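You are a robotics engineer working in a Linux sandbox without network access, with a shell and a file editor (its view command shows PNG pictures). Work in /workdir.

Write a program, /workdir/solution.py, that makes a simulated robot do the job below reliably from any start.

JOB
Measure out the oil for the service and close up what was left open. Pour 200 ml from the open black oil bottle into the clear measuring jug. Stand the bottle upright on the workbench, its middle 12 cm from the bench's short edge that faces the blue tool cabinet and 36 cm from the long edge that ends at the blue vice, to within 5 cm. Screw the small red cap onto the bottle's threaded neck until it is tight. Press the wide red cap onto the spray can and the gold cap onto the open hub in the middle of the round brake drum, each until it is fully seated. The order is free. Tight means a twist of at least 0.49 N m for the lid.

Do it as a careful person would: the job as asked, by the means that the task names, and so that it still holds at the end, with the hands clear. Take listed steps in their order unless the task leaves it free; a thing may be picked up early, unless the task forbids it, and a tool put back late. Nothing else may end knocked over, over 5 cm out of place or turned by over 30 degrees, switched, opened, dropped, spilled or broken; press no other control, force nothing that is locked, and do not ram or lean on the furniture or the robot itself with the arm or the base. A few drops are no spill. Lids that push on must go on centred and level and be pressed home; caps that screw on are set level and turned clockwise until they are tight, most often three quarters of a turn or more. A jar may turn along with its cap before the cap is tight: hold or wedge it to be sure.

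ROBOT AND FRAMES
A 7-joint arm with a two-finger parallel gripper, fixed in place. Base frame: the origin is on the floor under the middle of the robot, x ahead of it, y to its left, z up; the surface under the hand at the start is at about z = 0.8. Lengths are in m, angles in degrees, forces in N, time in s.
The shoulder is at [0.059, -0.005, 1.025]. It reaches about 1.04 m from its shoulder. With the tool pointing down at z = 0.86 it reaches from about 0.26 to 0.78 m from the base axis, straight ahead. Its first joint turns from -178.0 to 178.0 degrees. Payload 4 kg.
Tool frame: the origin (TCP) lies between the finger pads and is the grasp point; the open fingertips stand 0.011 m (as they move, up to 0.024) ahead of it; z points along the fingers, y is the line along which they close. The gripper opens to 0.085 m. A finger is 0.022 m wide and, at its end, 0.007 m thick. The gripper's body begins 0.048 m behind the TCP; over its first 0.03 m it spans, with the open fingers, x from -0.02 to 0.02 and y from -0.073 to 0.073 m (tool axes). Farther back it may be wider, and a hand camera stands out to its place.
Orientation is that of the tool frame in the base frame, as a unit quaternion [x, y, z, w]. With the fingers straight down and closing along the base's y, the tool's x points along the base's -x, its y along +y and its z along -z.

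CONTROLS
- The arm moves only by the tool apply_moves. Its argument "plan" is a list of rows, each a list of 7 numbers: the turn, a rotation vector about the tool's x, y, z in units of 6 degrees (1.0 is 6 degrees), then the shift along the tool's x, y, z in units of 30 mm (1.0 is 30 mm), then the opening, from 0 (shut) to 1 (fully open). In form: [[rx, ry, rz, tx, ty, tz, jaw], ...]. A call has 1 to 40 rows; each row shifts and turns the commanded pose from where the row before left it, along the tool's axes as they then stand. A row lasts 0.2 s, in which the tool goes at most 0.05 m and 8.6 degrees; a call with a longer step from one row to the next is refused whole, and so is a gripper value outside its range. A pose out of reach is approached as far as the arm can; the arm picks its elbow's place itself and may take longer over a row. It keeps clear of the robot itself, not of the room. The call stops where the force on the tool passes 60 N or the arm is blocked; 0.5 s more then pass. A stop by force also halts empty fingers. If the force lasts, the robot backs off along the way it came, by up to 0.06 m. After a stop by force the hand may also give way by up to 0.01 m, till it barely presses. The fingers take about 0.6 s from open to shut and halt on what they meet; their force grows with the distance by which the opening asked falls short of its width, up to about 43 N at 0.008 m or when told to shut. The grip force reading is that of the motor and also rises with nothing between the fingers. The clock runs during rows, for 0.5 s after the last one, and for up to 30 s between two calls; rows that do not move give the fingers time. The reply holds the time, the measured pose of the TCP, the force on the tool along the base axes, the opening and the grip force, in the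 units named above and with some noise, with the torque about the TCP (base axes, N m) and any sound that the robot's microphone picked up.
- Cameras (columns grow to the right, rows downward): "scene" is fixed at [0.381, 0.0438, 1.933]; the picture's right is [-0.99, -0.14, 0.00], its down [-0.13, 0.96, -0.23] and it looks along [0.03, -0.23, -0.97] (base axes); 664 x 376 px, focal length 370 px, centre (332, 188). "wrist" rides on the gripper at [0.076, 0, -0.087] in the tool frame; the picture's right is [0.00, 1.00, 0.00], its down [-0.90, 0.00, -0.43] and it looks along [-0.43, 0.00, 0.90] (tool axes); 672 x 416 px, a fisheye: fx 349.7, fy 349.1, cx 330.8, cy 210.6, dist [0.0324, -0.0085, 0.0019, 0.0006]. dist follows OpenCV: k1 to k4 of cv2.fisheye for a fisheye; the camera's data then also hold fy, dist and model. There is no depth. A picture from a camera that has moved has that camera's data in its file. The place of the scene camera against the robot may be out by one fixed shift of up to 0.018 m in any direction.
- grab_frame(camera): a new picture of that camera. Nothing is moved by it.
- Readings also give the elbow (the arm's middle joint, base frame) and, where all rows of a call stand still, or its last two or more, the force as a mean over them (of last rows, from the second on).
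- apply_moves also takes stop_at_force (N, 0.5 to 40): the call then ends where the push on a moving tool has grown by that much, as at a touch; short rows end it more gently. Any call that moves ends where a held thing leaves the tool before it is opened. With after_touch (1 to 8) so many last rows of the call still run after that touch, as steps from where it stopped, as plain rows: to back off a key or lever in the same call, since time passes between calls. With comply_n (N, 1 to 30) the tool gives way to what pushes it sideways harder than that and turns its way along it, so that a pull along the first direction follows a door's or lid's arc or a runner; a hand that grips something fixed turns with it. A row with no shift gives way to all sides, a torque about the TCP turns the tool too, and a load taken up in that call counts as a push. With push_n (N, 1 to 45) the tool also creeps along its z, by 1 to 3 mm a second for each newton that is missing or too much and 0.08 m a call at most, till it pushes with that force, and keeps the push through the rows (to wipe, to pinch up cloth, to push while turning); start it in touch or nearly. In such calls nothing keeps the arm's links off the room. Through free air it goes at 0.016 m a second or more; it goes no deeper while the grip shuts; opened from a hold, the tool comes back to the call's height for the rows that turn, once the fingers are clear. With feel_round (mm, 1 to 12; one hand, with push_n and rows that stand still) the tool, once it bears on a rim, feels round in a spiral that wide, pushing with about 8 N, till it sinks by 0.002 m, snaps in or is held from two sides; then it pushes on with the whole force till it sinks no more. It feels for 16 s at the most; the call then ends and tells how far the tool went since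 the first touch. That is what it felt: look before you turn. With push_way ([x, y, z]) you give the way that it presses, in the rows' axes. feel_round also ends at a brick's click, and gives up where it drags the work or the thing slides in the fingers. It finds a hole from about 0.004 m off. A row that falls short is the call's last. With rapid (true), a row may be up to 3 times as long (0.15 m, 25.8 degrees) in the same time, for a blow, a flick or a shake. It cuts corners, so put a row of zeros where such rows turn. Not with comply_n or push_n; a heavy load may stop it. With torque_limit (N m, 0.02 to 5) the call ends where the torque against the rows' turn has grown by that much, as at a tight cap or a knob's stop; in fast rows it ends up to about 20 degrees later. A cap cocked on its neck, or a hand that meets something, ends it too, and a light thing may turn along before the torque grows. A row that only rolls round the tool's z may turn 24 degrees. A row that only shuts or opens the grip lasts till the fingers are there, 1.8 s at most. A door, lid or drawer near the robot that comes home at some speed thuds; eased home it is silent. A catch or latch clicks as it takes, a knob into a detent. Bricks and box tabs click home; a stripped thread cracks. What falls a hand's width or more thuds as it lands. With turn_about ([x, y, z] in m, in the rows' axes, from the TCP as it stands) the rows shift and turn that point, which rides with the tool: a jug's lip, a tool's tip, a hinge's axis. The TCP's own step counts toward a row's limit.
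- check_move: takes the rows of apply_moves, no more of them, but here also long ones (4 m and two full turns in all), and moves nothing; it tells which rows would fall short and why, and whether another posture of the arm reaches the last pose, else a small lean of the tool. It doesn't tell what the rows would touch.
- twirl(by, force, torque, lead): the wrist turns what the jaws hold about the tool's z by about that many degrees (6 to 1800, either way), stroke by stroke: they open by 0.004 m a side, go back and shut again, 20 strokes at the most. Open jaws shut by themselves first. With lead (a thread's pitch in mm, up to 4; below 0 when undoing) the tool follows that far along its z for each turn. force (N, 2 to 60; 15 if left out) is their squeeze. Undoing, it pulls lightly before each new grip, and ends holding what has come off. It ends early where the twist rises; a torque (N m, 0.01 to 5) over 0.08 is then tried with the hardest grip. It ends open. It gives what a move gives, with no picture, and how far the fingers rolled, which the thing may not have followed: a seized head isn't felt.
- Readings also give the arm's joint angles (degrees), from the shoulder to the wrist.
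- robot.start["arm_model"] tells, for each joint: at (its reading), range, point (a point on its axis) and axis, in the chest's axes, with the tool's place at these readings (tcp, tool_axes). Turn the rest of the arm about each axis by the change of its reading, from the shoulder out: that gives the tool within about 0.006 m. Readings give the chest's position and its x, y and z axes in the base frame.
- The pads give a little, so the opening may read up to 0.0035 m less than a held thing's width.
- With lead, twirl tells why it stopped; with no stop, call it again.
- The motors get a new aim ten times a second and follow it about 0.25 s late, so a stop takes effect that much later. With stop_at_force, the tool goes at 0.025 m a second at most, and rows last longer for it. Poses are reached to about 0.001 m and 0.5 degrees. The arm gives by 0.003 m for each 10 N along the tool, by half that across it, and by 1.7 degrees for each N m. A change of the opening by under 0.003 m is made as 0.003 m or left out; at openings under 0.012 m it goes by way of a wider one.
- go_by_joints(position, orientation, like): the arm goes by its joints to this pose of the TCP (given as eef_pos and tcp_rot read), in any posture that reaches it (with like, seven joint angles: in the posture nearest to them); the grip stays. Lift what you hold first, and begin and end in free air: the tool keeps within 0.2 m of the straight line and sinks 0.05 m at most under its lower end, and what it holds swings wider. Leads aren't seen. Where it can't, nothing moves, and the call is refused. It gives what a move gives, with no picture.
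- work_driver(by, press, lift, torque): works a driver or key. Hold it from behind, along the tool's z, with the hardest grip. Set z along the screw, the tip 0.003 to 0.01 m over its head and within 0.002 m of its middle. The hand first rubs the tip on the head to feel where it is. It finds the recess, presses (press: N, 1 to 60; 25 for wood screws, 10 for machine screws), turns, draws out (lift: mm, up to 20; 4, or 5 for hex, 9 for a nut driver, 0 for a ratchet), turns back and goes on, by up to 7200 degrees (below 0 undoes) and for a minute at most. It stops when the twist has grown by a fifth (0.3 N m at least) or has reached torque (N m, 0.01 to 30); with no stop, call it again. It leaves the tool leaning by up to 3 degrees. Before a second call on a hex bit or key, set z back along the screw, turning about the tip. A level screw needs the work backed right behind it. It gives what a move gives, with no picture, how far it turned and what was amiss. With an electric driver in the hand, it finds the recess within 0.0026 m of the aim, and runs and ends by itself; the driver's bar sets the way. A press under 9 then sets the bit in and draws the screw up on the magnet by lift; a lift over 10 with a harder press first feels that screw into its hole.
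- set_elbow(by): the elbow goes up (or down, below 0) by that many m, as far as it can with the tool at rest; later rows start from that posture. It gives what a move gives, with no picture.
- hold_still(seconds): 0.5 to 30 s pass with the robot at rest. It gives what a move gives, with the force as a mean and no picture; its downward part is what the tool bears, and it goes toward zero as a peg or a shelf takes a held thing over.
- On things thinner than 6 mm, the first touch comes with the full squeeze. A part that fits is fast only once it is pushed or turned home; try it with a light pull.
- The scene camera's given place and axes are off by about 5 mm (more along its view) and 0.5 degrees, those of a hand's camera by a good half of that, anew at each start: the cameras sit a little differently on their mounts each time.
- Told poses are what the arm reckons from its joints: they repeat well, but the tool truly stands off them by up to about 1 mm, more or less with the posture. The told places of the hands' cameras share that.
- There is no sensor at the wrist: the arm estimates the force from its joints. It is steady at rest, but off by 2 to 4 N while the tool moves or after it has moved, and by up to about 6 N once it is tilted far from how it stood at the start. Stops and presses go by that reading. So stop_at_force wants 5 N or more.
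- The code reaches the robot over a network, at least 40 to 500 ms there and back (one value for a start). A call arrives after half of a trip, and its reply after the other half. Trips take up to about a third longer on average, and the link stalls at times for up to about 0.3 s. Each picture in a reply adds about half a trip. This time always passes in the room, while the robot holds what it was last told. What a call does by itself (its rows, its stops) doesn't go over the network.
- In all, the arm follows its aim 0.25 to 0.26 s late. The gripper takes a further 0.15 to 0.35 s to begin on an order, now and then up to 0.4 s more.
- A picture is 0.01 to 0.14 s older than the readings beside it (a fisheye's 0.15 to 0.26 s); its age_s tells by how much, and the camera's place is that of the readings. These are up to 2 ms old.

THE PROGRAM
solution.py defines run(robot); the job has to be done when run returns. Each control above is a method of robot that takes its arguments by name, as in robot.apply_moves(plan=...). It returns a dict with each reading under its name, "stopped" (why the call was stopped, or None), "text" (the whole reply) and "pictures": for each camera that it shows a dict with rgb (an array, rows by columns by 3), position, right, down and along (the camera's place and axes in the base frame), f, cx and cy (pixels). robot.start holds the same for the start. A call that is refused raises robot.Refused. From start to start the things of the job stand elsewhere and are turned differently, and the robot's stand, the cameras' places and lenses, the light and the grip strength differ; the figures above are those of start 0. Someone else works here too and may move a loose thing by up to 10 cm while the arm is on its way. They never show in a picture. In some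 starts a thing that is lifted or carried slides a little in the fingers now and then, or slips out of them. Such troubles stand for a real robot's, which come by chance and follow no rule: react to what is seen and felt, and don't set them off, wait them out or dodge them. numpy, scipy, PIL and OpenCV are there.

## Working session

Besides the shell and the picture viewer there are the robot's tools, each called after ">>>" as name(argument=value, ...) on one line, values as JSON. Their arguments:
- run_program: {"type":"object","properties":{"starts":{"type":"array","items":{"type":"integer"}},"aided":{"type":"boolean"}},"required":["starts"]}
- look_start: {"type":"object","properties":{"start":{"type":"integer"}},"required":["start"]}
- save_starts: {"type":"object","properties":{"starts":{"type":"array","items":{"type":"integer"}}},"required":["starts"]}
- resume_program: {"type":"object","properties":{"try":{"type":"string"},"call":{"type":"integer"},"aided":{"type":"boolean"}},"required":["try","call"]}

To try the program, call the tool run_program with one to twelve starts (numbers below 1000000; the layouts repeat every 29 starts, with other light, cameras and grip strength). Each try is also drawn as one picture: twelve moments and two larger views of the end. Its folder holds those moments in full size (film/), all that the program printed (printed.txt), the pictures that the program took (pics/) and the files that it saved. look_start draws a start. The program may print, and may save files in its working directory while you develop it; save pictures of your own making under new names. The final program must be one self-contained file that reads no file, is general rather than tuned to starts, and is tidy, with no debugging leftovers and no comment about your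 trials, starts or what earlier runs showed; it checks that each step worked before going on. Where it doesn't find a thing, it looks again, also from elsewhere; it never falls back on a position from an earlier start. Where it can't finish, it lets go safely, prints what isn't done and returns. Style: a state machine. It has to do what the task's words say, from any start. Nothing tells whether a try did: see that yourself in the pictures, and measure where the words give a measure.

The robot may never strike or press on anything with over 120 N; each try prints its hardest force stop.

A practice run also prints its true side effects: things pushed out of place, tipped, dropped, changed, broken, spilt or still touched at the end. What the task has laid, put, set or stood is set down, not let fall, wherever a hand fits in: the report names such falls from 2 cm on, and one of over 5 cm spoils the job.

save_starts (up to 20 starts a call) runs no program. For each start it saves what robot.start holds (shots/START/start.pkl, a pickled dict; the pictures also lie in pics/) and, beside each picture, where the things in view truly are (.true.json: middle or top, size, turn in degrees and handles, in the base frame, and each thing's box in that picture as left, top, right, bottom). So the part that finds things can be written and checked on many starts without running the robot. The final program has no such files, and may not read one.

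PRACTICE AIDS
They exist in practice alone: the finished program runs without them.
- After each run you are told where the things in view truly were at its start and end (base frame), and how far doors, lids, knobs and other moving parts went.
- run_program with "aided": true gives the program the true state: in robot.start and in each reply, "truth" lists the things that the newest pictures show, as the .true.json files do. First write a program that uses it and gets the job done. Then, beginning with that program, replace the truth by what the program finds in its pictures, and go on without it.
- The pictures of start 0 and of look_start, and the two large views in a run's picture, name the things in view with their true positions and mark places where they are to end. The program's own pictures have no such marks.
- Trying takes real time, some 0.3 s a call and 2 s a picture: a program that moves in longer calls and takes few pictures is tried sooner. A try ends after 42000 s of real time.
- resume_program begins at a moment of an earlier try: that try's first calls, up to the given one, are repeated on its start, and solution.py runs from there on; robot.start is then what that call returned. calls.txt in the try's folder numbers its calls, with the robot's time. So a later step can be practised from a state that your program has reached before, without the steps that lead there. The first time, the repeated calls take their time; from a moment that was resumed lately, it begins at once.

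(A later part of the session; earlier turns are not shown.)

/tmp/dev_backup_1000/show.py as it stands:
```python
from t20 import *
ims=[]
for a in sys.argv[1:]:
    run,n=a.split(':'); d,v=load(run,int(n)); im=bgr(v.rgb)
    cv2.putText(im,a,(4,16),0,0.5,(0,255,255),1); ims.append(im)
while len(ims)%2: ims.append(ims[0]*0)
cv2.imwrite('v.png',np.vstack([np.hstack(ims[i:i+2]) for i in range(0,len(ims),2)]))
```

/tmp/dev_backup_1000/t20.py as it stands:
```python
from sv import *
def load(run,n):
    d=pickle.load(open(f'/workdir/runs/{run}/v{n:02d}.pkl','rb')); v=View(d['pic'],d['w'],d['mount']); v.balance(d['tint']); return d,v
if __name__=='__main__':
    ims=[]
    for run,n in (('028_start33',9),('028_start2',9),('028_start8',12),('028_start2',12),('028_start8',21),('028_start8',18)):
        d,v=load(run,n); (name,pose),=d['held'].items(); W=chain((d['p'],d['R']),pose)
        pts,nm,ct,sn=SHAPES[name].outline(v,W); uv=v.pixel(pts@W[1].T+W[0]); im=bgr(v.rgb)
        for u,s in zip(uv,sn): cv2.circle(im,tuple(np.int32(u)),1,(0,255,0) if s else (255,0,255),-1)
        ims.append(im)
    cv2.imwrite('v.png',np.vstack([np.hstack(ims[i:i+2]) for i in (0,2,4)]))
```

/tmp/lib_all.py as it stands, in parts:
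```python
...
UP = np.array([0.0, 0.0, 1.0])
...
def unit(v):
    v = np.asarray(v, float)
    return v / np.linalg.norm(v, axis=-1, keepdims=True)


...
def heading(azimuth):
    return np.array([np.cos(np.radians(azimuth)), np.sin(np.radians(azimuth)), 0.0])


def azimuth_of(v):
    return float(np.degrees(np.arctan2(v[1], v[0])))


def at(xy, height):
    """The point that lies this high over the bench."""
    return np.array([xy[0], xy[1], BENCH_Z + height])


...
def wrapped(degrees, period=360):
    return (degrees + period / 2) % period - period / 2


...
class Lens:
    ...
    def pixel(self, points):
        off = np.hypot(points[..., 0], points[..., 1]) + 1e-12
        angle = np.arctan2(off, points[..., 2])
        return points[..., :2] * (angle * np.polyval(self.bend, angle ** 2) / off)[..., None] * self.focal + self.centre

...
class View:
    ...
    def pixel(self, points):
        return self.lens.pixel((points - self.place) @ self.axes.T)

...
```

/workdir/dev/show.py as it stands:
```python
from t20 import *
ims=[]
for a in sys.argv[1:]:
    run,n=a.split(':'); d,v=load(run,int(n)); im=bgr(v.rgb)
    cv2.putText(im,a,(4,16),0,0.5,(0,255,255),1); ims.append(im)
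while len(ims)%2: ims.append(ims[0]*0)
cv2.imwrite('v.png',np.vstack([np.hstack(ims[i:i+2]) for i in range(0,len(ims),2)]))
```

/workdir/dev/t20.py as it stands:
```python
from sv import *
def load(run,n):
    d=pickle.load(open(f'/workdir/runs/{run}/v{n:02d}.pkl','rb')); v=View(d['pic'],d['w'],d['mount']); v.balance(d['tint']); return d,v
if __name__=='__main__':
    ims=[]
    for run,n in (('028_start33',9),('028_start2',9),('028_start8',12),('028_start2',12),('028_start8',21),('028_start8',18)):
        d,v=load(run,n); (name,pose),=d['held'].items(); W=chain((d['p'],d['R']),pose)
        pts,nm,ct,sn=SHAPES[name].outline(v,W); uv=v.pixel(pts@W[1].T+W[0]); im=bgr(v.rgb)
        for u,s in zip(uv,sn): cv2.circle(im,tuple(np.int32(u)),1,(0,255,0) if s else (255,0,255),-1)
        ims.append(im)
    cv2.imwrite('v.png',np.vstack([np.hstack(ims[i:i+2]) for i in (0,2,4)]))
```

View /workdir/dev/v.png

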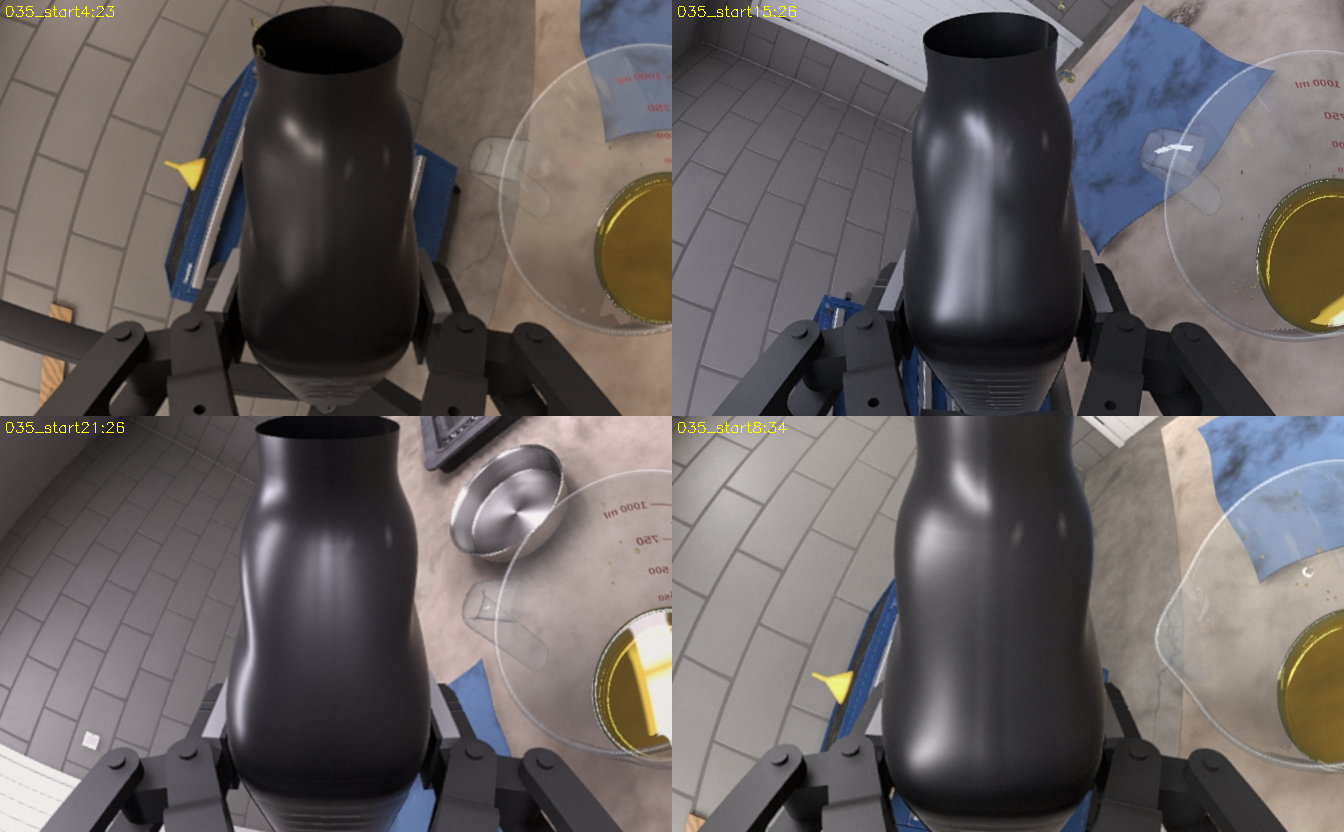

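```bash
cd /workdir/dev; cat > t34.py <<'E'
from t20 import *
import glob
for s,first in ((8,36),(21,28),(15,31),(4,25)):
    run='035_start%d'%s; T=None; ims=[]
    for f in sorted(glob.glob(f'/workdir/runs/{run}/v*.pkl')):
        n=int(f.split('/v')[-1][:-4])
        d=pickle.load(open(f,'rb'))
        if d['truth'] and 'jug' in d['truth']: t=d['truth']['jug']; T=at(np.array(t['centre'])-0.015*heading(t['yaw']),0)
        if n<first: continue
        d,v=load(run,n); c=v.pixel(T+0.03*UP)
        if 40<c[0]<630 and 40<c[1]<376 and v.free[int(c[1]),int(c[0])]>0:
            w=T+0.03*UP-v.place
            print(s,n,d['who'],list(d['held']),'dist %.2f elev %.0f az %.0f (scale rel %.0f)'%(np.linalg.norm(w),np.degrees(np.arcsin(-unit(w)[2])),azimuth_of(w),wrapped(azimuth_of(w)-t['yaw'])),c.round())
E
python3 t34.py
```

```text
8 36 watch_load ['bottle'] dist 0.46 elev 43 az 90 (scale rel 90) [399. 186.]
8 39 watch_load ['small cap'] dist 0.46 elev 53 az 78 (scale rel 78) [545. 147.]
8 40 run_down ['small cap'] dist 0.45 elev 39 az 82 (scale rel 82) [354. 364.]
8 46 survey [] dist 0.50 elev 68 az 95 (scale rel 95) [244. 131.]
8 49 face [] dist 0.67 elev 35 az 84 (scale rel 84) [63. 71.]
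8 54 survey [] dist 0.50 elev 68 az 95 (scale rel 95) [245. 130.]
8 57 face [] dist 0.66 elev 36 az 83 (scale rel 83) [71. 62.]
8 62 survey [] dist 0.50 elev 68 az 94 (scale rel 94) [246. 131.]
8 65 face [] dist 0.67 elev 35 az 84 (scale rel 84) [68. 66.]
8 70 survey [] dist 0.50 elev 68 az 95 (scale rel 95) [245. 130.]
8 73 face [] dist 0.67 elev 35 az 84 (scale rel 84) [66. 68.]
8 78 survey [] dist 0.50 elev 68 az 95 (scale rel 95) [246. 131.]
8 86 survey [] dist 0.50 elev 68 az 94 (scale rel 94) [247. 131.]
21 100 survey [] dist 0.47 elev 83 az 42 (scale rel 26) [296. 207.]
21 101 survey [] dist 0.61 elev 49 az 63 (scale rel 47) [ 82. 280.]
21 102 survey [] dist 0.68 elev 46 az 44 (scale rel 28) [ 55. 207.]
21 105 survey [] dist 0.55 elev 63 az -44 (scale rel -60) [469. 100.]
21 106 survey [] dist 0.48 elev 77 az -69 (scale rel -85) [403. 211.]
21 107 survey [] dist 0.53 elev 61 az 66 (scale rel 50) [149. 239.]
21 108 survey [] dist 0.61 elev 53 az 43 (scale rel 27) [105. 150.]
21 111 survey [] dist 0.52 elev 69 az 15 (scale rel -1) [270.  78.]
21 112 survey [] dist 0.50 elev 68 az 65 (scale rel 49) [193. 224.]
21 31 watch_load ['small cap'] dist 0.48 elev 51 az 10 (scale rel -6) [531. 196.]
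21 32 survey [] dist 0.70 elev 48 az 32 (scale rel 16) [65. 63.]
21 34 survey [] dist 0.52 elev 70 az -20 (scale rel -36) [373.  75.]
21 35 survey [] dist 0.47 elev 83 az 43 (scale rel 27) [296. 206.]
21 36 survey [] dist 0.61 elev 49 az 63 (scale rel 47) [ 84. 280.]
21 37 survey [] dist 0.68 elev 46 az 44 (scale rel 28) [ 54. 204.]
21 40 watch_load ['small cap'] dist 0.48 elev 51 az 10 (scale rel -6) [531. 196.]
21 41 run_down ['small cap'] dist 0.46 elev 37 az 17 (scale rel 1) [310. 370.]
21 43 survey [] dist 0.70 elev 48 az 32 (scale rel 16) [64. 62.]
21 45 survey [] dist 0.52 elev 70 az -20 (scale rel -36) [373.  75.]
21 46 survey [] dist 0.47 elev 83 az 42 (scale rel 26) [295. 206.]
21 47 survey [] dist 0.61 elev 49 az 63 (scale rel 47) [ 82. 280.]
21 48 survey [] dist 0.68 elev 45 az 44 (scale rel 28) [ 54. 205.]
21 51 survey [] dist 0.54 elev 63 az -44 (scale rel -60) [470.  99.]
21 52 survey [] dist 0.48 elev 77 az -69 (scale rel -85) [404. 211.]
21 53 survey [] dist 0.53 elev 61 az 66 (scale rel 50) [149. 239.]
21 54 survey [] dist 0.61 elev 53 az 43 (scale rel 27) [105. 151.]
21 57 survey [] dist 0.52 elev 69 az 15 (scale rel -1) [271.  78.]
21 58 survey [] dist 0.50 elev 68 az 65 (scale rel 49) [193. 225.]
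21 61 survey [] dist 0.70 elev 48 az 32 (scale rel 16) [65. 64.]
21 63 survey [] dist 0.52 elev 70 az -20 (scale rel -36) [374.  76.]
21 64 survey [] dist 0.47 elev 83 az 42 (scale rel 26) [296. 205.]
21 65 survey [] dist 0.61 elev 49 az 63 (scale rel 47) [ 84. 280.]
21 66 survey [] dist 0.68 elev 46 az 44 (scale rel 28) [ 54. 205.]
21 69 survey [] dist 0.55 elev 63 az -44 (scale rel -60) [470.  99.]
21 70 survey [] dist 0.48 elev 77 az -69 (scale rel -85) [403. 210.]
21 71 survey [] dist 0.53 elev 61 az 66 (scale rel 50) [150. 240.]
21 72 survey [] dist 0.61 elev 53 az 43 (scale rel 27) [105. 150.]
21 75 survey [] dist 0.52 elev 69 az 15 (scale rel -1) [271.  79.]
21 76 survey [] dist 0.50 elev 68 az 65 (scale rel 49) [193. 224.]
21 79 survey [] dist 0.70 elev 48 az 32 (scale rel 16) [63. 64.]
21 81 survey [] dist 0.52 elev 70 az -20 (scale rel -36) [374.  76.]
21 82 survey [] dist 0.47 elev 83 az 43 (scale rel 27) [295. 207.]
21 83 survey [] dist 0.61 elev 49 az 63 (scale rel 47) [ 83. 280.]
21 84 survey [] dist 0.68 elev 45 az 44 (scale rel 28) [ 53. 204.]
21 87 survey [] dist 0.54 elev 63 az -44 (scale rel -60) [469.  99.]
21 88 survey [] dist 0.48 elev 77 az -69 (scale rel -85) [402. 210.]
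21 89 survey [] dist 0.53 elev 61 az 66 (scale rel 50) [149. 239.]
21 90 survey [] dist 0.61 elev 53 az 43 (scale rel 27) [105. 148.]
21 93 survey [] dist 0.52 elev 69 az 15 (scale rel -1) [272.  78.]
21 94 survey [] dist 0.50 elev 68 az 65 (scale rel 49) [193. 223.]
21 97 survey [] dist 0.70 elev 48 az 32 (scale rel 16) [65. 64.]
21 99 survey [] dist 0.52 elev 70 az -20 (scale rel -36) [373.  77.]
15 31 watch_load ['bottle'] dist 0.49 elev 43 az -27 (scale rel -58) [394. 162.]
15 34 watch_load ['small cap'] dist 0.48 elev 52 az -39 (scale rel -70) [541. 164.]
15 35 run_down ['small cap'] dist 0.47 elev 38 az -32 (scale rel -63) [351. 367.]
15 43 survey [] dist 0.49 elev 76 az -49 (scale rel -80) [330. 150.]
15 44 survey [] dist 0.61 elev 51 az 7 (scale rel -24) [ 87. 221.]
15 45 survey [] dist 0.70 elev 45 az -8 (scale rel -39) [ 53. 153.]
4 25 watch_load ['bottle'] dist 0.50 elev 42 az 90 (scale rel -77) [392. 161.]
4 28 watch_load ['small cap'] dist 0.47 elev 53 az 78 (scale rel -89) [569.  97.]
4 30 face [] dist 0.53 elev 48 az 70 (scale rel -97) [149. 100.]
4 33 face [] dist 0.53 elev 47 az 70 (scale rel -97) [144. 100.]
```

```bash
cd /workdir/runs; for s in 4 15; do echo == $s; grep -E "weigh|OIL| pour " 035_start$s/log.txt | cut -c1-130; done
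```

```text
== 4
 175.2   v18 OIL 0.0
 186.5 #101 pour oil (real 216)
 190.2       weigh tilt 78.90 F -9.830 n 1 poured 8.4 ahead 14.9 left 570 sd 197 true tilt 78 real 302
 191.6       weigh tilt 78.90 F -9.820 n 2 poured 0.9 ahead 1.3 left 488 sd 155 true tilt 78 real 322
 192.9       weigh tilt 78.90 F -9.820 n 3 poured 0.5 ahead 0.6 left 475 sd 148 true tilt 78 real 324
 195.1       weigh tilt 83.37 F -10.210 n 1 poured 9.2 ahead 15.7 left 467 sd 137 true tilt 83 real 390
 196.4       weigh tilt 83.37 F -10.220 n 2 poured 0.9 ahead 1.2 left 391 sd 100 true tilt 83 real 436
 197.7       weigh tilt 83.37 F -10.210 n 3 poured 0.5 ahead 0.7 left 383 sd 95 true tilt 83 real 478
 199.9       weigh tilt 87.47 F -10.380 n 1 poured 10.9 ahead 19.1 left 373 sd 84 true tilt 87 real 563
 201.2       weigh tilt 87.47 F -10.100 n 2 poured 82.6 ahead 107.7 left 448 sd 16 true tilt 87 real 617
 202.5       weigh tilt 87.47 F -9.920 n 3 poured 108.8 ahead 127.9 left 428 sd 14 true tilt 87 real 669
 203.9       weigh tilt 87.47 F -9.790 n 4 poured 124.8 ahead 138.7 left 412 sd 14 true tilt 87 real 719
 205.2       weigh tilt 87.47 F -9.700 n 5 poured 135.3 ahead 145.9 left 400 sd 12 true tilt 87 real 770
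 206.5       weigh tilt 87.47 F -9.620 n 6 poured 144.4 ahead 152.6 left 391 sd 10 true tilt 87 real 821
 207.8       weigh tilt 87.47 F -9.560 n 7 poured 151.7 ahead 158.2 left 384 sd 8 true tilt 87 real 871
 210.0       weigh tilt 88.18 F -9.060 n 1 poured 167.6 ahead 177.9 left 370 sd 7 true tilt 87 real 957
 211.3       weigh tilt 88.18 F -8.970 n 2 poured 176.2 ahead 184.2 left 362 sd 7 true tilt 87 real 1010
 212.7       weigh tilt 88.18 F -8.880 n 3 poured 182.9 ahead 189.4 left 356 sd 7 true tilt 87 real 1062
 214.0       weigh tilt 88.18 F -8.810 n 4 poured 187.2 ahead 192.6 left 354 sd 8 true tilt 87 real 1113
 231.9   v21 OIL 155.97652226385782
 243.5 #140 pour oil (real 1233)
 247.5       weigh tilt 88.80 F -8.370 n 1 poured 166.4 ahead 174.5 left 349 sd 10 true tilt 89 real 1321
 248.8       weigh tilt 88.80 F -8.240 n 2 poured 173.6 ahead 180.5 left 344 sd 10 true tilt 89 real 1378
 250.1       weigh tilt 88.80 F -8.170 n 3 poured 180.0 ahead 186.1 left 341 sd 10 true tilt 89 real 1435
 251.4       weigh tilt 88.80 F -8.100 n 4 poured 186.2 ahead 191.7 left 341 sd 11 true tilt 89 real 1490
 252.8       weigh tilt 88.88 F -8.030 n 5 poured 193.2 ahead 198.8 left 342 sd 10 true tilt 89 real 1542
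 264.4   v24 OIL 223.10157693357965
== 15
 181.1   v21 OIL 0.0
 189.2 #116 pour oil (real 212)
 193.4       weigh tilt 78.92 F -7.510 n 1 poured 8.5 ahead 15.0 left 570 sd 197 true tilt 79 real 342
 194.7       weigh tilt 78.88 F -7.450 n 2 poured 6.9 ahead 9.7 left 578 sd 179 true tilt 79 real 404
 196.0       weigh tilt 78.88 F -7.390 n 3 poured 23.2 ahead 29.1 left 735 sd 66 true tilt 79 real 460
 198.1       weigh tilt 80.69 F -7.390 n 1 poured 43.4 ahead 57.9 left 714 sd 63 true tilt 80 real 552
 199.3       weigh tilt 80.69 F -7.270 n 2 poured 59.5 ahead 72.3 left 712 sd 23 true tilt 80 real 612
 200.6       weigh tilt 80.77 F -7.150 n 3 poured 76.3 ahead 87.8 left 698 sd 23 true tilt 80 real 669
 202.7       weigh tilt 81.65 F -7.510 n 1 poured 99.4 ahead 114.3 left 675 sd 24 true tilt 81 real 765
 204.0       weigh tilt 81.65 F -7.490 n 2 poured 106.0 ahead 117.4 left 665 sd 24 true tilt 81 real 826
 205.3       weigh tilt 81.65 F -7.380 n 3 poured 114.4 ahead 123.6 left 654 sd 24 true tilt 81 real 886
 206.6       weigh tilt 81.65 F -7.320 n 4 poured 120.8 ahead 128.3 left 644 sd 22 true tilt 81 real 944
 207.9       weigh tilt 81.65 F -7.240 n 5 poured 128.1 ahead 134.5 left 640 sd 22 true tilt 81 real 1001
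 209.2       weigh tilt 81.65 F -7.200 n 6 poured 133.5 ahead 139.0 left 635 sd 20 true tilt 81 real 1061
 210.5       weigh tilt 81.65 F -7.170 n 7 poured 137.9 ahead 142.6 left 627 sd 18 true tilt 81 real 1118
 211.8       weigh tilt 81.65 F -7.110 n 8 poured 141.5 ahead 145.8 left 628 sd 16 true tilt 81 real 1177
 213.1       weigh tilt 81.65 F -7.070 n 9 poured 144.6 ahead 148.5 left 628 sd 15 true tilt 81 real 1238
 214.3       weigh tilt 81.65 F -7.030 n 10 poured 147.2 ahead 151.0 left 629 sd 14 true tilt 81 real 1297
 215.6       weigh tilt 81.65 F -7.030 n 11 poured 150.5 ahead 153.7 left 624 sd 12 true tilt 81 real 1358
 216.9       weigh tilt 81.65 F -7.030 n 12 poured 154.3 ahead 157.0 left 615 sd 10 true tilt 81 real 1420
 219.0       weigh tilt 82.34 F -8.250 n 1 poured 161.7 ahead 167.2 left 608 sd 10 true tilt 82 real 1516
 220.3       weigh tilt 82.34 F -8.230 n 2 poured 166.4 ahead 171.1 left 603 sd 10 true tilt 82 real 1575
 221.6       weigh tilt 82.38 F -8.160 n 3 poured 170.8 ahead 175.1 left 598 sd 9 true tilt 82 real 1634
 222.9       weigh tilt 82.38 F -8.130 n 4 poured 174.7 ahead 178.5 left 594 sd 9 true tilt 82 real 1692
 224.2       weigh tilt 82.38 F -8.110 n 5 poured 178.0 ahead 181.4 left 590 sd 9 true tilt 82 real 1746
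 225.5       weigh tilt 82.38 F -8.090 n 6 poured 181.0 ahead 184.0 left 587 sd 9 true tilt 82 real 1802
 226.8       weigh tilt 82.38 F -8.050 n 7 poured 183.4 ahead 186.1 left 585 sd 9 true tilt 82 real 1855
 228.1       weigh tilt 82.38 F -8.050 n 8 poured 186.1 ahead 188.4 left 582 sd 8 true tilt 82 real 1908
 229.3       weigh tilt 82.38 F -8.040 n 9 poured 188.5 ahead 190.6 left 579 sd 8 true tilt 82 real 1962
 236.6   v24 OIL 184.10050998583213
 245.5 #157 pour oil (real 2044)
 250.0       weigh tilt 83.05 F -8.760 n 1 poured 189.3 ahead 194.0 left 573 sd 8 true tilt 82 real 2141
 251.3       weigh tilt 83.05 F -8.750 n 2 poured 193.3 ahead 197.3 left 570 sd 8 true tilt 82 real 2182
 252.6       weigh tilt 83.05 F -8.760 n 3 poured 196.6 ahead 200.1 left 567 sd 8 true tilt 82 real 2222
 260.6   v27 OIL 187.07939504848585
 268.7 #171 pour oil (real 2290)
 272.6       weigh tilt 83.15 F -6.660 n 1 poured 190.6 ahead 193.8 left 561 sd 8 true tilt 82 real 2365
 273.9       weigh tilt 83.15 F -6.620 n 2 poured 193.4 ahead 196.2 left 558 sd 8 true tilt 82 real 2407
 275.2       weigh tilt 83.15 F -6.620 n 3 poured 195.9 ahead 198.4 left 555 sd 8 true tilt 82 real 2448
 276.5       weigh tilt 83.15 F -6.600 n 4 poured 198.1 ahead 200.4 left 553 sd 8 true tilt 82 real 2488
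 283.7   v30 OIL 200.52803217144415
```

```bash
cd /workdir/runs; for s in 8 21; do echo == $s; grep -E "weigh|OIL| pour " 035_start$s/log.txt | cut -c1-130; done; ls /workdir/dev | tr '\n' ' '
```

```text
== 8
 166.7   v21 OIL 0.0
 192.2   v24 OIL 0.0
 256.0   v29 OIL 0.0
 264.3 #153 pour oil (real 314)
 268.6       weigh tilt 79.11 F -4.780 n 1 poured 9.6 ahead 16.3 left 569 sd 195 true tilt 79 real 394
 269.9       weigh tilt 79.11 F -4.790 n 2 poured 0.6 ahead 0.8 left 475 sd 149 true tilt 79 real 396
 271.2       weigh tilt 79.11 F -4.760 n 3 poured 0.7 ahead 0.9 left 477 sd 149 true tilt 79 real 398
 273.4       weigh tilt 83.49 F -4.850 n 1 poured 10.1 ahead 17.0 left 468 sd 137 true tilt 84 real 475
 274.7       weigh tilt 83.49 F -4.640 n 2 poured 66.6 ahead 87.9 left 624 sd 28 true tilt 84 real 529
 276.0       weigh tilt 83.49 F -4.540 n 3 poured 73.2 ahead 88.3 left 605 sd 30 true tilt 84 real 581
 277.3       weigh tilt 83.49 F -4.460 n 4 poured 78.6 ahead 89.8 left 585 sd 28 true tilt 84 real 635
 279.5       weigh tilt 84.47 F -4.060 n 1 poured 102.2 ahead 116.9 left 561 sd 27 true tilt 84 real 729
 280.9       weigh tilt 84.47 F -3.950 n 2 poured 115.4 ahead 126.9 left 547 sd 26 true tilt 84 real 787
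 282.2       weigh tilt 84.47 F -3.860 n 3 poured 125.3 ahead 134.7 left 538 sd 25 true tilt 84 real 846
 283.5       weigh tilt 84.47 F -3.780 n 4 poured 133.8 ahead 141.8 left 533 sd 24 true tilt 84 real 908
 284.9       weigh tilt 84.47 F -3.720 n 5 poured 141.1 ahead 147.8 left 527 sd 22 true tilt 84 real 966
 286.2       weigh tilt 84.47 F -3.680 n 6 poured 146.4 ahead 152.0 left 518 sd 19 true tilt 84 real 1024
 287.5       weigh tilt 84.47 F -3.640 n 7 poured 150.9 ahead 155.7 left 511 sd 15 true tilt 84 real 1080
 288.8       weigh tilt 84.47 F -3.600 n 8 poured 155.0 ahead 159.0 left 507 sd 13 true tilt 84 real 1132
 290.1       weigh tilt 84.47 F -3.570 n 9 poured 158.5 ahead 162.0 left 503 sd 11 true tilt 84 real 1186
 291.5       weigh tilt 84.47 F -3.550 n 10 poured 161.7 ahead 164.7 left 498 sd 9 true tilt 84 real 1241
 293.6       weigh tilt 85.20 F -3.430 n 1 poured 170.5 ahead 176.9 left 489 sd 8 true tilt 85 real 1336
 294.9       weigh tilt 85.20 F -3.360 n 2 poured 176.1 ahead 181.6 left 483 sd 8 true tilt 85 real 1394
 296.3       weigh tilt 85.20 F -3.320 n 3 poured 181.2 ahead 185.8 left 478 sd 8 true tilt 85 real 1452
 297.6       weigh tilt 85.20 F -3.260 n 4 poured 185.5 ahead 189.5 left 474 sd 8 true tilt 85 real 1507
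 299.0       weigh tilt 85.20 F -3.240 n 5 poured 189.3 ahead 192.7 left 470 sd 7 true tilt 85 real 1567
 307.3   v32 OIL 151.5648407352573
 316.3 #189 pour oil (real 1666)
 320.5       weigh tilt 85.86 F -5.620 n 1 poured 158.7 ahead 164.5 left 470 sd 10 true tilt 86 real 1738
 321.8       weigh tilt 85.86 F -5.570 n 2 poured 163.8 ahead 168.8 left 464 sd 10 true tilt 86 real 1775
 323.1       weigh tilt 85.86 F -5.520 n 3 poured 168.3 ahead 172.7 left 460 sd 10 true tilt 86 real 1813
 324.5       weigh tilt 85.95 F -5.510 n 4 poured 172.6 ahead 176.8 left 455 sd 10 true tilt 86 real 1850
 325.8       weigh tilt 85.86 F -5.480 n 5 poured 175.7 ahead 179.0 left 452 sd 9 true tilt 86 real 1887
 327.1       weigh tilt 85.95 F -5.470 n 6 poured 178.5 ahead 181.7 left 448 sd 9 true tilt 86 real 1922
 328.4       weigh tilt 85.95 F -5.450 n 7 poured 180.9 ahead 183.7 left 445 sd 8 true tilt 86 real 1958
 329.8       weigh tilt 86.03 F -5.420 n 8 poured 183.6 ahead 186.4 left 441 sd 8 true tilt 86 real 1995
 331.1       weigh tilt 86.03 F -5.410 n 9 poured 185.6 ahead 188.0 left 437 sd 7 true tilt 86 real 2029
 332.4       weigh tilt 86.03 F -5.380 n 10 poured 187.6 ahead 189.7 left 435 sd 7 true tilt 86 real 2063
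 333.8       weigh tilt 86.03 F -5.360 n 11 poured 189.5 ahead 191.4 left 432 sd 6 true tilt 86 real 2099
 335.1       weigh tilt 86.03 F -5.340 n 12 poured 191.2 ahead 193.0 left 430 sd 6 true tilt 86 real 2134
 336.4       weigh tilt 86.03 F -5.330 n 13 poured 192.7 ahead 194.3 left 429 sd 5 true tilt 86 real 2171
 337.8       weigh tilt 86.03 F -5.330 n 14 poured 193.9 ahead 195.3 left 426 sd 5 true tilt 86 real 2207
 339.1       weigh tilt 86.03 F -5.320 n 15 poured 194.9 ahead 196.2 left 424 sd 4 true tilt 86 real 2243
 340.4       weigh tilt 86.03 F -5.310 n 16 poured 195.9 ahead 197.0 left 423 sd 4 true tilt 86 real 2278
 341.7       weigh tilt 86.03 F -5.260 n 17 poured 197.5 ahead 198.6 left 423 sd 4 true tilt 86 real 2312
 349.9   v35 OIL 202.02673992602743
== 21
 222.6   v21 OIL 0.0
 235.7 #119 pour oil (real 251)
 240.3       weigh tilt 78.98 F -9.080 n 1 poured 10.6 ahead 16.6 left 568 sd 194 true tilt 78 real 343
 241.8       weigh tilt 78.98 F -9.150 n 2 poured 0.2 ahead 0.2 left 464 sd 142 true tilt 78 real 380
 243.5       weigh tilt 78.98 F -9.140 n 3 poured 0.1 ahead 0.1 left 459 sd 139 true tilt 78 real 403
 246.2       weigh tilt 84.03 F -8.070 n 1 poured 9.5 ahead 16.0 left 450 sd 128 true tilt 83 real 477
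 247.8       weigh tilt 84.03 F -8.040 n 2 poured 2.8 ahead 3.7 left 399 sd 101 true tilt 83 real 528
 249.5       weigh tilt 84.03 F -8.010 n 3 poured 4.7 ahead 5.7 left 419 sd 100 true tilt 83 real 583
 252.2       weigh tilt 86.87 F -6.700 n 1 poured 19.6 ahead 28.3 left 405 sd 88 true tilt 86 real 693
 253.7       weigh tilt 86.87 F -6.480 n 2 poured 74.3 ahead 90.1 left 454 sd 17 true tilt 86 real 759
 255.3       weigh tilt 86.87 F -6.370 n 3 poured 90.2 ahead 101.9 left 439 sd 17 true tilt 86 real 830
 258.0       weigh tilt 88.05 F -6.920 n 1 poured 123.0 ahead 139.2 left 408 sd 18 true tilt 87 real 945
 259.6       weigh tilt 88.05 F -6.750 n 2 poured 141.2 ahead 153.5 left 393 sd 18 true tilt 87 real 1013
 261.3       weigh tilt 88.05 F -6.660 n 3 poured 154.1 ahead 163.2 left 380 sd 17 true tilt 87 real 1079
 262.9       weigh tilt 88.05 F -6.540 n 4 poured 164.6 ahead 172.2 left 378 sd 17 true tilt 87 real 1142
 264.5       weigh tilt 88.05 F -6.470 n 5 poured 172.4 ahead 178.9 left 375 sd 15 true tilt 87 real 1203
 266.1       weigh tilt 88.05 F -6.410 n 6 poured 178.9 ahead 184.5 left 371 sd 13 true tilt 87 real 1270
 267.6       weigh tilt 88.05 F -6.390 n 7 poured 184.5 ahead 188.9 left 362 sd 10 true tilt 87 real 1334
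 269.2       weigh tilt 88.05 F -6.320 n 8 poured 188.9 ahead 192.8 left 360 sd 9 true tilt 87 real 1400
 278.2   v24 OIL 172.22017995772683
 289.5 #150 pour oil (real 1513)
 294.5       weigh tilt 88.66 F -6.360 n 1 poured 180.5 ahead 186.9 left 356 sd 11 true tilt 88 real 1592
 296.1       weigh tilt 88.66 F -6.290 n 2 poured 187.3 ahead 192.6 left 350 sd 11 true tilt 88 real 1635
 297.6       weigh tilt 88.66 F -6.280 n 3 poured 192.5 ahead 197.0 left 344 sd 10 true tilt 88 real 1676
 299.2       weigh tilt 88.66 F -6.220 n 4 poured 197.3 ahead 201.2 left 339 sd 10 true tilt 88 real 1715
 307.7   v27 OIL 196.03720972371602
base0.py build.sh cam0.py dbg1.py dbg2.py dbg3.py dry.py dryall.py exp1.py exp10.py exp11.py exp12.py exp13.py exp14.py exp15.py exp2.py exp3.py exp4.py exp5.py exp6.py exp7.py exp8.py exp9.py kin0.py layouts.json lib.py m_scene0.png m_scene1.png m_scene2.png m_wrist0.png m_wrist1.png m_wrist2.png mklay.py mont.py old_p6.txt p1_geometry.py p2_motion.py p3_view.py p4_find.py p5_eye.py p6_job.py pk.py plan29.py show.py sv.py t1.py t10.py t11.py t12.py t13.py t14.py t15.py t16.py t2.py t20.py t21.py t22.py t23.py t24.py t25.py t26.py t27.py t28.py t29.py t3.py t30.py t31.py t32.py t33.py t34.py t4.py t5.py t6.py t7.py t8.py t9.py tr.py v.png v0.png v1.png v2.png v_bottle.png v_can.png v_drum.png v_jug.png v_vice.png x_log.py x_nopour.py x_survey.py x_t.py x_truth.py 
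```

```bash
cd /workdir/runs; for f in 02[5-9]*/log.txt 03*/log.txt; do echo "$f takes=$(grep -c ' take \[' $f) wedge=$(grep -c ' wedge ' $f) $(grep TROUBLE $f | cut -c8-70 | sort | uniq -c | sort -rn | head -4 | tr '\n' ';' | tr -s ' ')"; done 2>/dev/null; grep -n -A14 " wedge " 035_start21/log.txt | head -40
```

```text
025_start2/log.txt takes=0 wedge=0 
026_start2/log.txt takes=0 wedge=0  1 TROUBLE the gold cap did not snap home;
027_start2/log.txt takes=0 wedge=0  1 TROUBLE a move fell short: out of reach;
027_start21/log.txt takes=0 wedge=0  1 TROUBLE the arm was stopped on its way: the held thing left the;
028_start2/log.txt takes=0 wedge=0  1 TROUBLE the fingers don't hold the wide cap;
028_start33/log.txt takes=0 wedge=0  1 TROUBLE the fingers don't hold the wide cap;
028_start6/log.txt takes=0 wedge=0  1 TROUBLE the fingers don't hold the wide cap;
028_start8/log.txt takes=0 wedge=1 
029_start0/log.txt takes=5 wedge=1 
029_start1/log.txt takes=5 wedge=1 
029_start12/log.txt takes=4 wedge=1 
029_start15/log.txt takes=4 wedge=1  4 TROUBLE the hand can't get at the wide cap; 2 TROUBLE a move fell short: stopped in row 7: the held thing lef;
029_start23/log.txt takes=4 wedge=1  4 TROUBLE the wide cap does not stay in place; 1 TROUBLE the gold cap does not go onto its seat; 1 TROUBLE a move fell short: stopped in row 4: the held thing lef;
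029_start9/log.txt takes=5 wedge=1  1 TROUBLE the fingers don't hold the gold cap;
032_start15/log.txt takes=0 wedge=0 
033_start15/log.txt takes=0 wedge=0 
034_start0/log.txt takes=3 wedge=0 
034_start119/log.txt takes=3 wedge=0 
034_start2/log.txt takes=3 wedge=0 
034_start33/log.txt takes=3 wedge=0 
034_start5/log.txt takes=3 wedge=0 
034_start6/log.txt takes=3 wedge=0 
035_start15/log.txt takes=5 wedge=2  1 TROUBLE the bottle is not at its place;
035_start21/log.txt takes=6 wedge=4  3 TROUBLE the bottle has not been found; 1 TROUBLE the small cap does not go onto its seat; 1 TROUBLE a move fell short: stopped in row 5: the held thing lef;
035_start4/log.txt takes=4 wedge=1 
035_start8/log.txt takes=5 wedge=5  44 TROUBLE no way found for the arm; 5 TROUBLE the bottle hangs askew; 1 TROUBLE the fingers don't hold the gold cap; 1 TROUBLE the arm was stopped on its way: the held thing left the;
120: 511.8 #244 wedge small cap (real 1996)
121- 520.3   v42 spot bottle moved 2.5 q [0.73 0.73 0.73 0.74 0.29] tilt 0 err [ 1.7 -0.8] true tilt 0
122- 533.8    #252 apply_moves {} [0.416, -0.1615, 1.0515] F [0.0, 0.9, -2.8] w 0.0107 stopped in row 5: the held thing left the tool; the commanded pose is now the measured one
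123- 535.4 TROUBLE a move fell short: stopped in row 5: the held thing left the tool; the commanded pose is now the measured one
124- 535.4 #252 recover small cap (real 2015)
125- 542.0 #256 survey small cap (real 2023)
126- 569.4   v48 survey {'bottle': None, 'jug': [0.698, -0.059]} missed ['bottle']
127- 599.4   v54 survey {'bottle': None} missed ['bottle']
128- 627.7   v60 survey {'bottle': None} missed ['bottle']
129- 627.7 #310 choose survey (real 2132)
130: 627.7 #310 wedge small cap (real 2132)
131- 627.7 TROUBLE the bottle has not been found
132- 627.7 #310 recover small cap (real 2132)
133- 635.4 #314 survey small cap (real 2140)
134- 663.0   v66 survey {'bottle': None, 'jug': [0.699, -0.059]} missed ['bottle']
135- 693.8   v72 survey {'bottle': None} missed ['bottle']
136- 722.0   v78 survey {'bottle': None} missed ['bottle']
137- 722.0 #368 choose survey (real 2259)
138: 722.0 #368 wedge small cap (real 2259)
139- 722.0 TROUBLE the bottle has not been found
140- 722.0 #368 recover small cap (real 2259)
141- 729.5 #372 survey small cap (real 2266)
142- 756.0   v84 survey {'bottle': None, 'jug': [0.699, -0.059]} missed ['bottle']
143- 786.0   v90 survey {'bottle': None} missed ['bottle']
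144- 815.2   v96 survey {'bottle': None} missed ['bottle']
145- 815.2 #426 choose survey (real 2380)
146: 815.2 #426 wedge small cap (real 2380)
147- 815.2 TROUBLE the bottle has not been found
148- 815.2 #426 recover small cap (real 2380)
149- 823.1 #430 survey small cap (real 2387)
150- 850.4   v102 survey {'bottle': None, 'jug': [0.699, -0.059]} missed ['bottle']
151- 881.0   v108 survey {'bottle': None} missed ['bottle']
152- 910.2   v114 survey {'bottle': None} missed ['bottle']
153- 910.2 #484 choose survey (real 2496)
154- 910.2 #484 finish survey (real 2496)
155- 913.8 end: calls 485 real 2500 s cpu 68 todo ['small cap'] failures {'small cap': 5}
```

```bash
cd /workdir/runs; tail -12 035_start21/printed.txt | cut -c1-400; sed -n '245,256p' 035_start21/calls.txt | cut -c1-260; cd ../dev; python3 show.py 035_start21:42 035_start21:44 035_start21:45 035_start21:46; python3 - <<'E'
import pickle
for n in (42,44,45,46):
    d=pickle.load(open(f'/workdir/runs/035_start21/v{n}.pkl','rb')); print(n,d['truth'].get('bottle'),d['truth'].get('small cap'))
print(d['things']['vice'],d['corner'])
E
```

```text
The jug holds 196 ml.
set_cap: the small cap does not go onto its seat
wedge: a move fell short: stopped in row 5: the held thing left the tool; the commanded pose is now the measured one
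wedge: the bottle has not been found
wedge: the bottle has not been found
wedge: the bottle has not been found
Not done: the small cap is not tight on the bottle
245 519.0 s go_by_joints
246 520.3 s hold_still
247 520.8 s grab_frame
248 525.1 s go_by_joints
249 528.1 s go_by_joints
250 531.2 s apply_moves
251 533.8 s apply_moves
252 535.4 s apply_moves
253 536.7 s hold_still
254 538.6 s apply_moves
255 540.2 s apply_moves
256 542.0 s apply_moves
42 {'name': 'motor oil bottle', 'centre': [0.422, -0.141, 0.911], 'size': [0.117, 0.058, 0.223], 'yaw': 50.0, 'tilt': 0, 'foot_top_z': [0.8, 1.023]} {'name': 'lid', 'centre': [0.422, -0.141, 1.016], 'size': [0.04, 0.04, 0.022], 'yaw': -133.0, 'tilt': 0, 'foot_top_z': [1.005, 1.027]}
44 {'name': 'motor oil bottle', 'centre': [0.442, -0.207, 0.866], 'size': [0.117, 0.058, 0.223], 'yaw': 39.0, 'tilt': 69, 'foot_top_z': [0.798, 0.933]} None
45 {'name': 'motor oil bottle', 'centre': [0.442, -0.207, 0.866], 'size': [0.117, 0.058, 0.223], 'yaw': 39.0, 'tilt': 69, 'foot_top_z': [0.798, 0.933]} {'name': 'lid', 'centre': [0.503, -0.282, 0.904], 'size': [0.04, 0.04, 0.022], 'yaw': -142.0, 'tilt': 69, 'foot_top_z': [0.88, 0.927]}
46 {'name': 'motor oil bottle', 'centre': [0.442, -0.207, 0.866], 'size': [0.117, 0.058, 0.223], 'yaw': 39.0, 'tilt': 69, 'foot_top_z': [0.798, 0.933]} {'name': 'lid', 'centre': [0.503, -0.282, 0.904], 'size': [0.04, 0.04, 0.022], 'yaw': -142.0, 'tilt': 69, 'foot_top_z': [0.88, 0.927]}
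(array([ 0.20881918, -0.28004506,  0.8       ]), array([[-0.70763774, -0.70657543,  0.        ],
       [ 0.70657543, -0.70763774,  0.        ],
       [ 0.        ,  0.        ,  1.        ]])) (array([ 0.08734364, -0.3122561 ,  0.8       ]), array([[-0.70763774, -0.70657543,  0.        ],
       [ 0.70657543, -0.70763774,  0.        ],
       [ 0.        ,  0.        ,  1.        ]]))
```

View /workdir/dev/v.png

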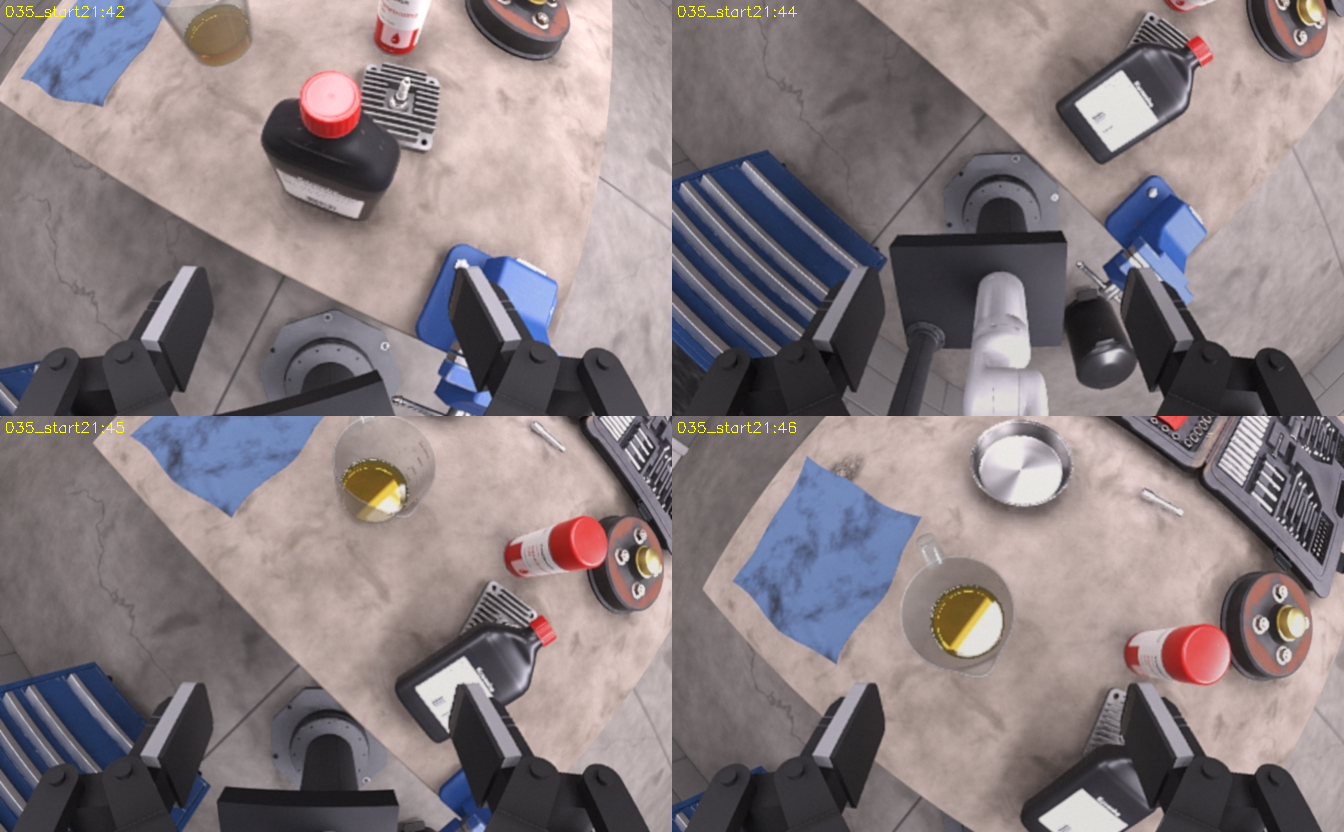

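```bash
cd /workdir/runs; grep -A45 " wedge " 035_start4/log.txt | cut -c1-200 | head -48; grep -h "refit" 035_start8/log.txt | cut -c1-150 | head -30
```

```text
 335.9 #185 wedge small cap (real 1722)
 343.2   v30 spot bottle moved 3.5 q [0.65 0.65 0.65 0.44 0.34] tilt 0 err [ 0.1 -0.5] true tilt 0
 360.0   v31 refit bottle [-1.4  0.9 -0. ] 2.1 w 0.0392 err [-0.8  1.7 -0.4] tilt 1 model 0.7
 360.0       roll -3.0 az 95.7 T [0.32, 0.07, 0.04] F [0.0, -0.8, -3.0] [0.4071, -0.0648, 1.0525] rel -84.0 yaw -82.0 tilt 1
 361.6       roll 1.0 az 93.8 T [0.02, 0.09, -0.05] F [0.7, 0.4, -4.2] [0.4073, -0.0648, 1.053] rel -84.0 yaw -84.0 tilt 1
 362.6       roll 1.0 az 91.9 T [0.15, -0.19, -0.02] F [-0.7, -0.5, -5.4] [0.4073, -0.0648, 1.0526] rel -83.0 yaw -86.0 tilt 0
 363.6       roll 1.0 az 89.7 T [0.43, 0.08, 0.05] F [0.6, -2.5, -5.8] [0.4075, -0.0648, 1.053] rel -84.0 yaw -88.0 tilt 0
 364.7       roll -3.0 az 95.6 T [0.33, 0.16, 0.19] F [1.0, -1.0, -4.7] [0.4075, -0.065, 1.0525] rel -84.0 yaw -82.0 tilt 0
 365.7       roll 1.0 az 93.9 T [0.33, 0.08, 0.06] F [0.6, -0.2, -5.7] [0.4075, -0.0647, 1.0526] rel -83.0 yaw -84.0 tilt 0
 366.8       roll 1.0 az 92.1 T [0.32, -0.36, 0.04] F [-2.3, -0.7, -3.9] [0.4078, -0.0649, 1.0531] rel -83.0 yaw -86.0 tilt 0
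 367.8       roll 1.0 az 89.8 T [0.14, 0.03, 0.14] F [0.8, -0.1, -5.2] [0.4079, -0.0649, 1.0527] rel -84.0 yaw -88.0 tilt 0
 368.8       roll -3.0 az 95.9 T [0.28, -0.23, -0.01] F [-0.1, 0.0, -4.1] [0.4068, -0.0652, 1.0527] rel -83.0 yaw -82.0 tilt 0
 369.9       roll 1.0 az 94.1 T [0.58, -0.16, -0.13] F [-0.2, -1.4, -2.7] [0.4069, -0.0651, 1.0525] rel -83.0 yaw -84.0 tilt 0
 370.9       roll 1.0 az 91.9 T [0.58, 0.04, -0.08] F [1.0, -1.4, -5.5] [0.4071, -0.0651, 1.0528] rel -83.0 yaw -86.0 tilt 0
 371.9       roll 1.0 az 90.0 T [0.26, 0.0, 0.1] F [0.9, 0.3, -6.3] [0.4072, -0.0651, 1.0524] rel -83.0 yaw -88.0 tilt 0
 375.0    #208 apply_moves {'push_n': 20.735000000000003} [0.3864, -0.064, 1.0313] F [2.8, 0.2, 18.0] w 0.0392 
 377.2    #209 apply_moves {'push_n': 20.735000000000003} [0.3884, -0.0632, 1.031] F [5.4, -3.1, 12.4] w 0.0392 
 378.3       roll 1.0 az 88.2 T [0.35, -1.3, 0.33] F [4.5, -4.7, 18.5] [0.3885, -0.0634, 1.0309] rel -84.0 yaw -89.0 tilt 0
 379.3       roll 1.0 az 86.5 T [0.33, -1.39, 0.41] F [5.6, -3.9, 15.6] [0.3885, -0.0629, 1.0308] rel -84.0 yaw -90.0 tilt 0
 380.3       roll 1.0 az 84.4 T [0.24, -1.12, 0.49] F [7.0, -4.8, 17.2] [0.3885, -0.0624, 1.0311] rel -85.0 yaw -91.0 tilt 0
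 381.4       roll 1.0 az 82.5 T [0.44, -1.02, 0.56] F [6.4, -4.7, 14.7] [0.3884, -0.0619, 1.031] rel -87.0 yaw -91.0 tilt 0
 382.4       roll 1.0 az 80.9 T [0.36, -1.11, 0.56] F [6.7, -4.1, 16.5] [0.3885, -0.0621, 1.031] rel -88.0 yaw -91.0 tilt 0
 383.4       roll 1.0 az 78.9 T [0.33, -0.92, 0.76] F [6.9, -4.2, 14.4] [0.3884, -0.0621, 1.0309] rel -90.0 yaw -91.0 tilt 0
 384.5       roll 1.0 az 76.8 T [0.29, -0.8, 0.73] F [7.1, -4.4, 15.6] [0.3883, -0.0621, 1.0308] rel 88.0 yaw -91.0 tilt 0
 385.5       roll 1.0 az 74.8 T [0.24, -1.33, 0.71] F [5.0, -3.6, 15.6] [0.3886, -0.0624, 1.0306] rel 87.0 yaw -92.0 tilt 0
 386.6       roll 1.0 az 73.1 T [0.0, -1.12, 0.78] F [5.3, -2.2, 15.6] [0.3889, -0.0626, 1.0306] rel 86.0 yaw -92.0 tilt 0
 387.6       roll 1.0 az 71.0 T [0.14, -1.02, 0.89] F [7.7, -4.1, 15.2] [0.3887, -0.0626, 1.0304] rel 84.0 yaw -92.0 tilt 0
 391.9      tighten [] -> True w 0.0392 37.3 z 1.0505 lean 2
 398.9   v32 refit bottle [-17.2  -1.9   3.1] 3.0 w 0.0387 err [ 2.4 16.8  0.9] tilt 0 model 2.8
 400.2    #227 apply_moves {'stop_at_force': 7} [0.3589, 0.1649, 1.0312] F [0.1, 0.3, -2.8] w 0.0387 stopped in row 6: the force on the tool changed by as much as was asked; the commanded pose now lie
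 403.3      set_down ['bottle'] ->  w 0.0851 0.0 z 1.0313 lean 3
 405.8 #230 check_bottle small cap (real 1841)
 410.5   v33 spot bottle moved 18.0 q [0.75 0.75 0.75 0.75 0.22] tilt 0 err [-0.2 -0.6] true tilt 0
 410.5 #233 choose small cap (real 1845)
 410.5 #233 finish small cap (real 1845)
 412.4 end: calls 234 real 1846 s cpu 35 todo [] failures {}
 113.1   v17 refit wide cap [ 1.   0.2 -0.1] 1.9 w 0.0601 err [ 0.1  1.3 -0.6] tilt 0 model 1.7
 166.7   v21 refit bottle [1.3 0.2 7.2] 2.4 w 0.0552 err [-2.7 -3.3  1.2] tilt 0 model 2.6
 178.0   v22 refit bottle [ 1.5  0.7 -0.1] 1.2 w 0.0552 err [-4.8 -1.3  0. ] tilt 3 model 0.6
 182.6   v23 refit bottle [-2.6  0.5  9.2] 0.5 w 0.0552 err [-10.2  -3.7  -0.8] tilt 54 model 54.9
 192.2   v24 refit bottle [-10.7  -0.2  -3.3] 8.6 w 0.0547 err [-1.8 -1.   1. ] tilt 9 model 8.7
 206.6   v25 refit bottle [-6.7  0.3  6.1] 5.3 w 0.0545 err [-2.1 -2.7  0.4] tilt 6 model 5.2
 209.5   v26 refit bottle [ 0.2 -0.2 -0.9] 0.4 w 0.0545 err [-2.  -2.  -0.4] tilt 1 model 0.4
 256.0   v29 refit bottle [0.9 0.8 0.6] 1.6 w 0.0552 err [-0.2 -2.4 -0.5] tilt 0 model 1.6
 259.9   v30 refit bottle [-0.4  0.  -1. ] 0.6 w 0.0552 err [-0.9 -1.6 -0.1] tilt 2 model 0.7
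 264.3   v31 refit bottle [0.5 0.1 0.7] 0.5 w 0.0552 err [-0.8 -1.6  0.1] tilt 55 model 55.0
 307.3   v32 refit bottle [-0.2 -0.1  0.8] 0.4 w 0.0552 err [ 0.4 -2.3  0. ] tilt 1 model 0.3
 311.8   v33 refit bottle [ 0.6 -0.   0.5] 0.6 w 0.0552 err [ 0.3 -3.2  0.1] tilt 2 model 0.3
 316.3   v34 refit bottle [ 0.1 -0.1  0.3] 0.7 w 0.0552 err [ 0.5 -3.   0.3] tilt 55 model 55.4
 349.9   v35 refit bottle [-0.6 -0.2 -0.3] 0.5 w 0.0552 err [ 0.6 -3.3 -0.4] tilt 2 model 0.3
 353.4   v36 refit bottle [-0.2  0.3 -2. ] 1.0 w 0.0552 err [-0.7 -1.4 -0.8] tilt 2 model 1.2
 402.5   v39 refit small cap [ 0.   0.5 -1.7] 1.4 w 0.0388 err [-1.  -0.5 -0.7] tilt 0 model 1.4
 465.2   v42 refit bottle [-6.6  0.7 -1.2] 12.0 w 0.0396 err [-0.8  6.5 -1.8] tilt 0 model 12.0
 526.5   v50 refit bottle [-6.4  0.2 -1.7] 8.8 w 0.0396 err [ 0.4  5.2 -1.4] tilt 0 model 8.9
 587.6   v58 refit bottle [-4.5 -0.1 -1.2] 8.5 w 0.0396 err [-0.2  5.1 -0.9] tilt 0 model 8.5
 648.3   v66 refit bottle [-7.5  1.3 -2.2] 12.0 w 0.0396 err [-0.3  6.2 -2.5] tilt 1 model 11.9
 709.8   v74 refit bottle [-7.7  0.3 -0.3] 12.1 w 0.0396 err [ 0.3  6.8 -1.3] tilt 0 model 12.3
```

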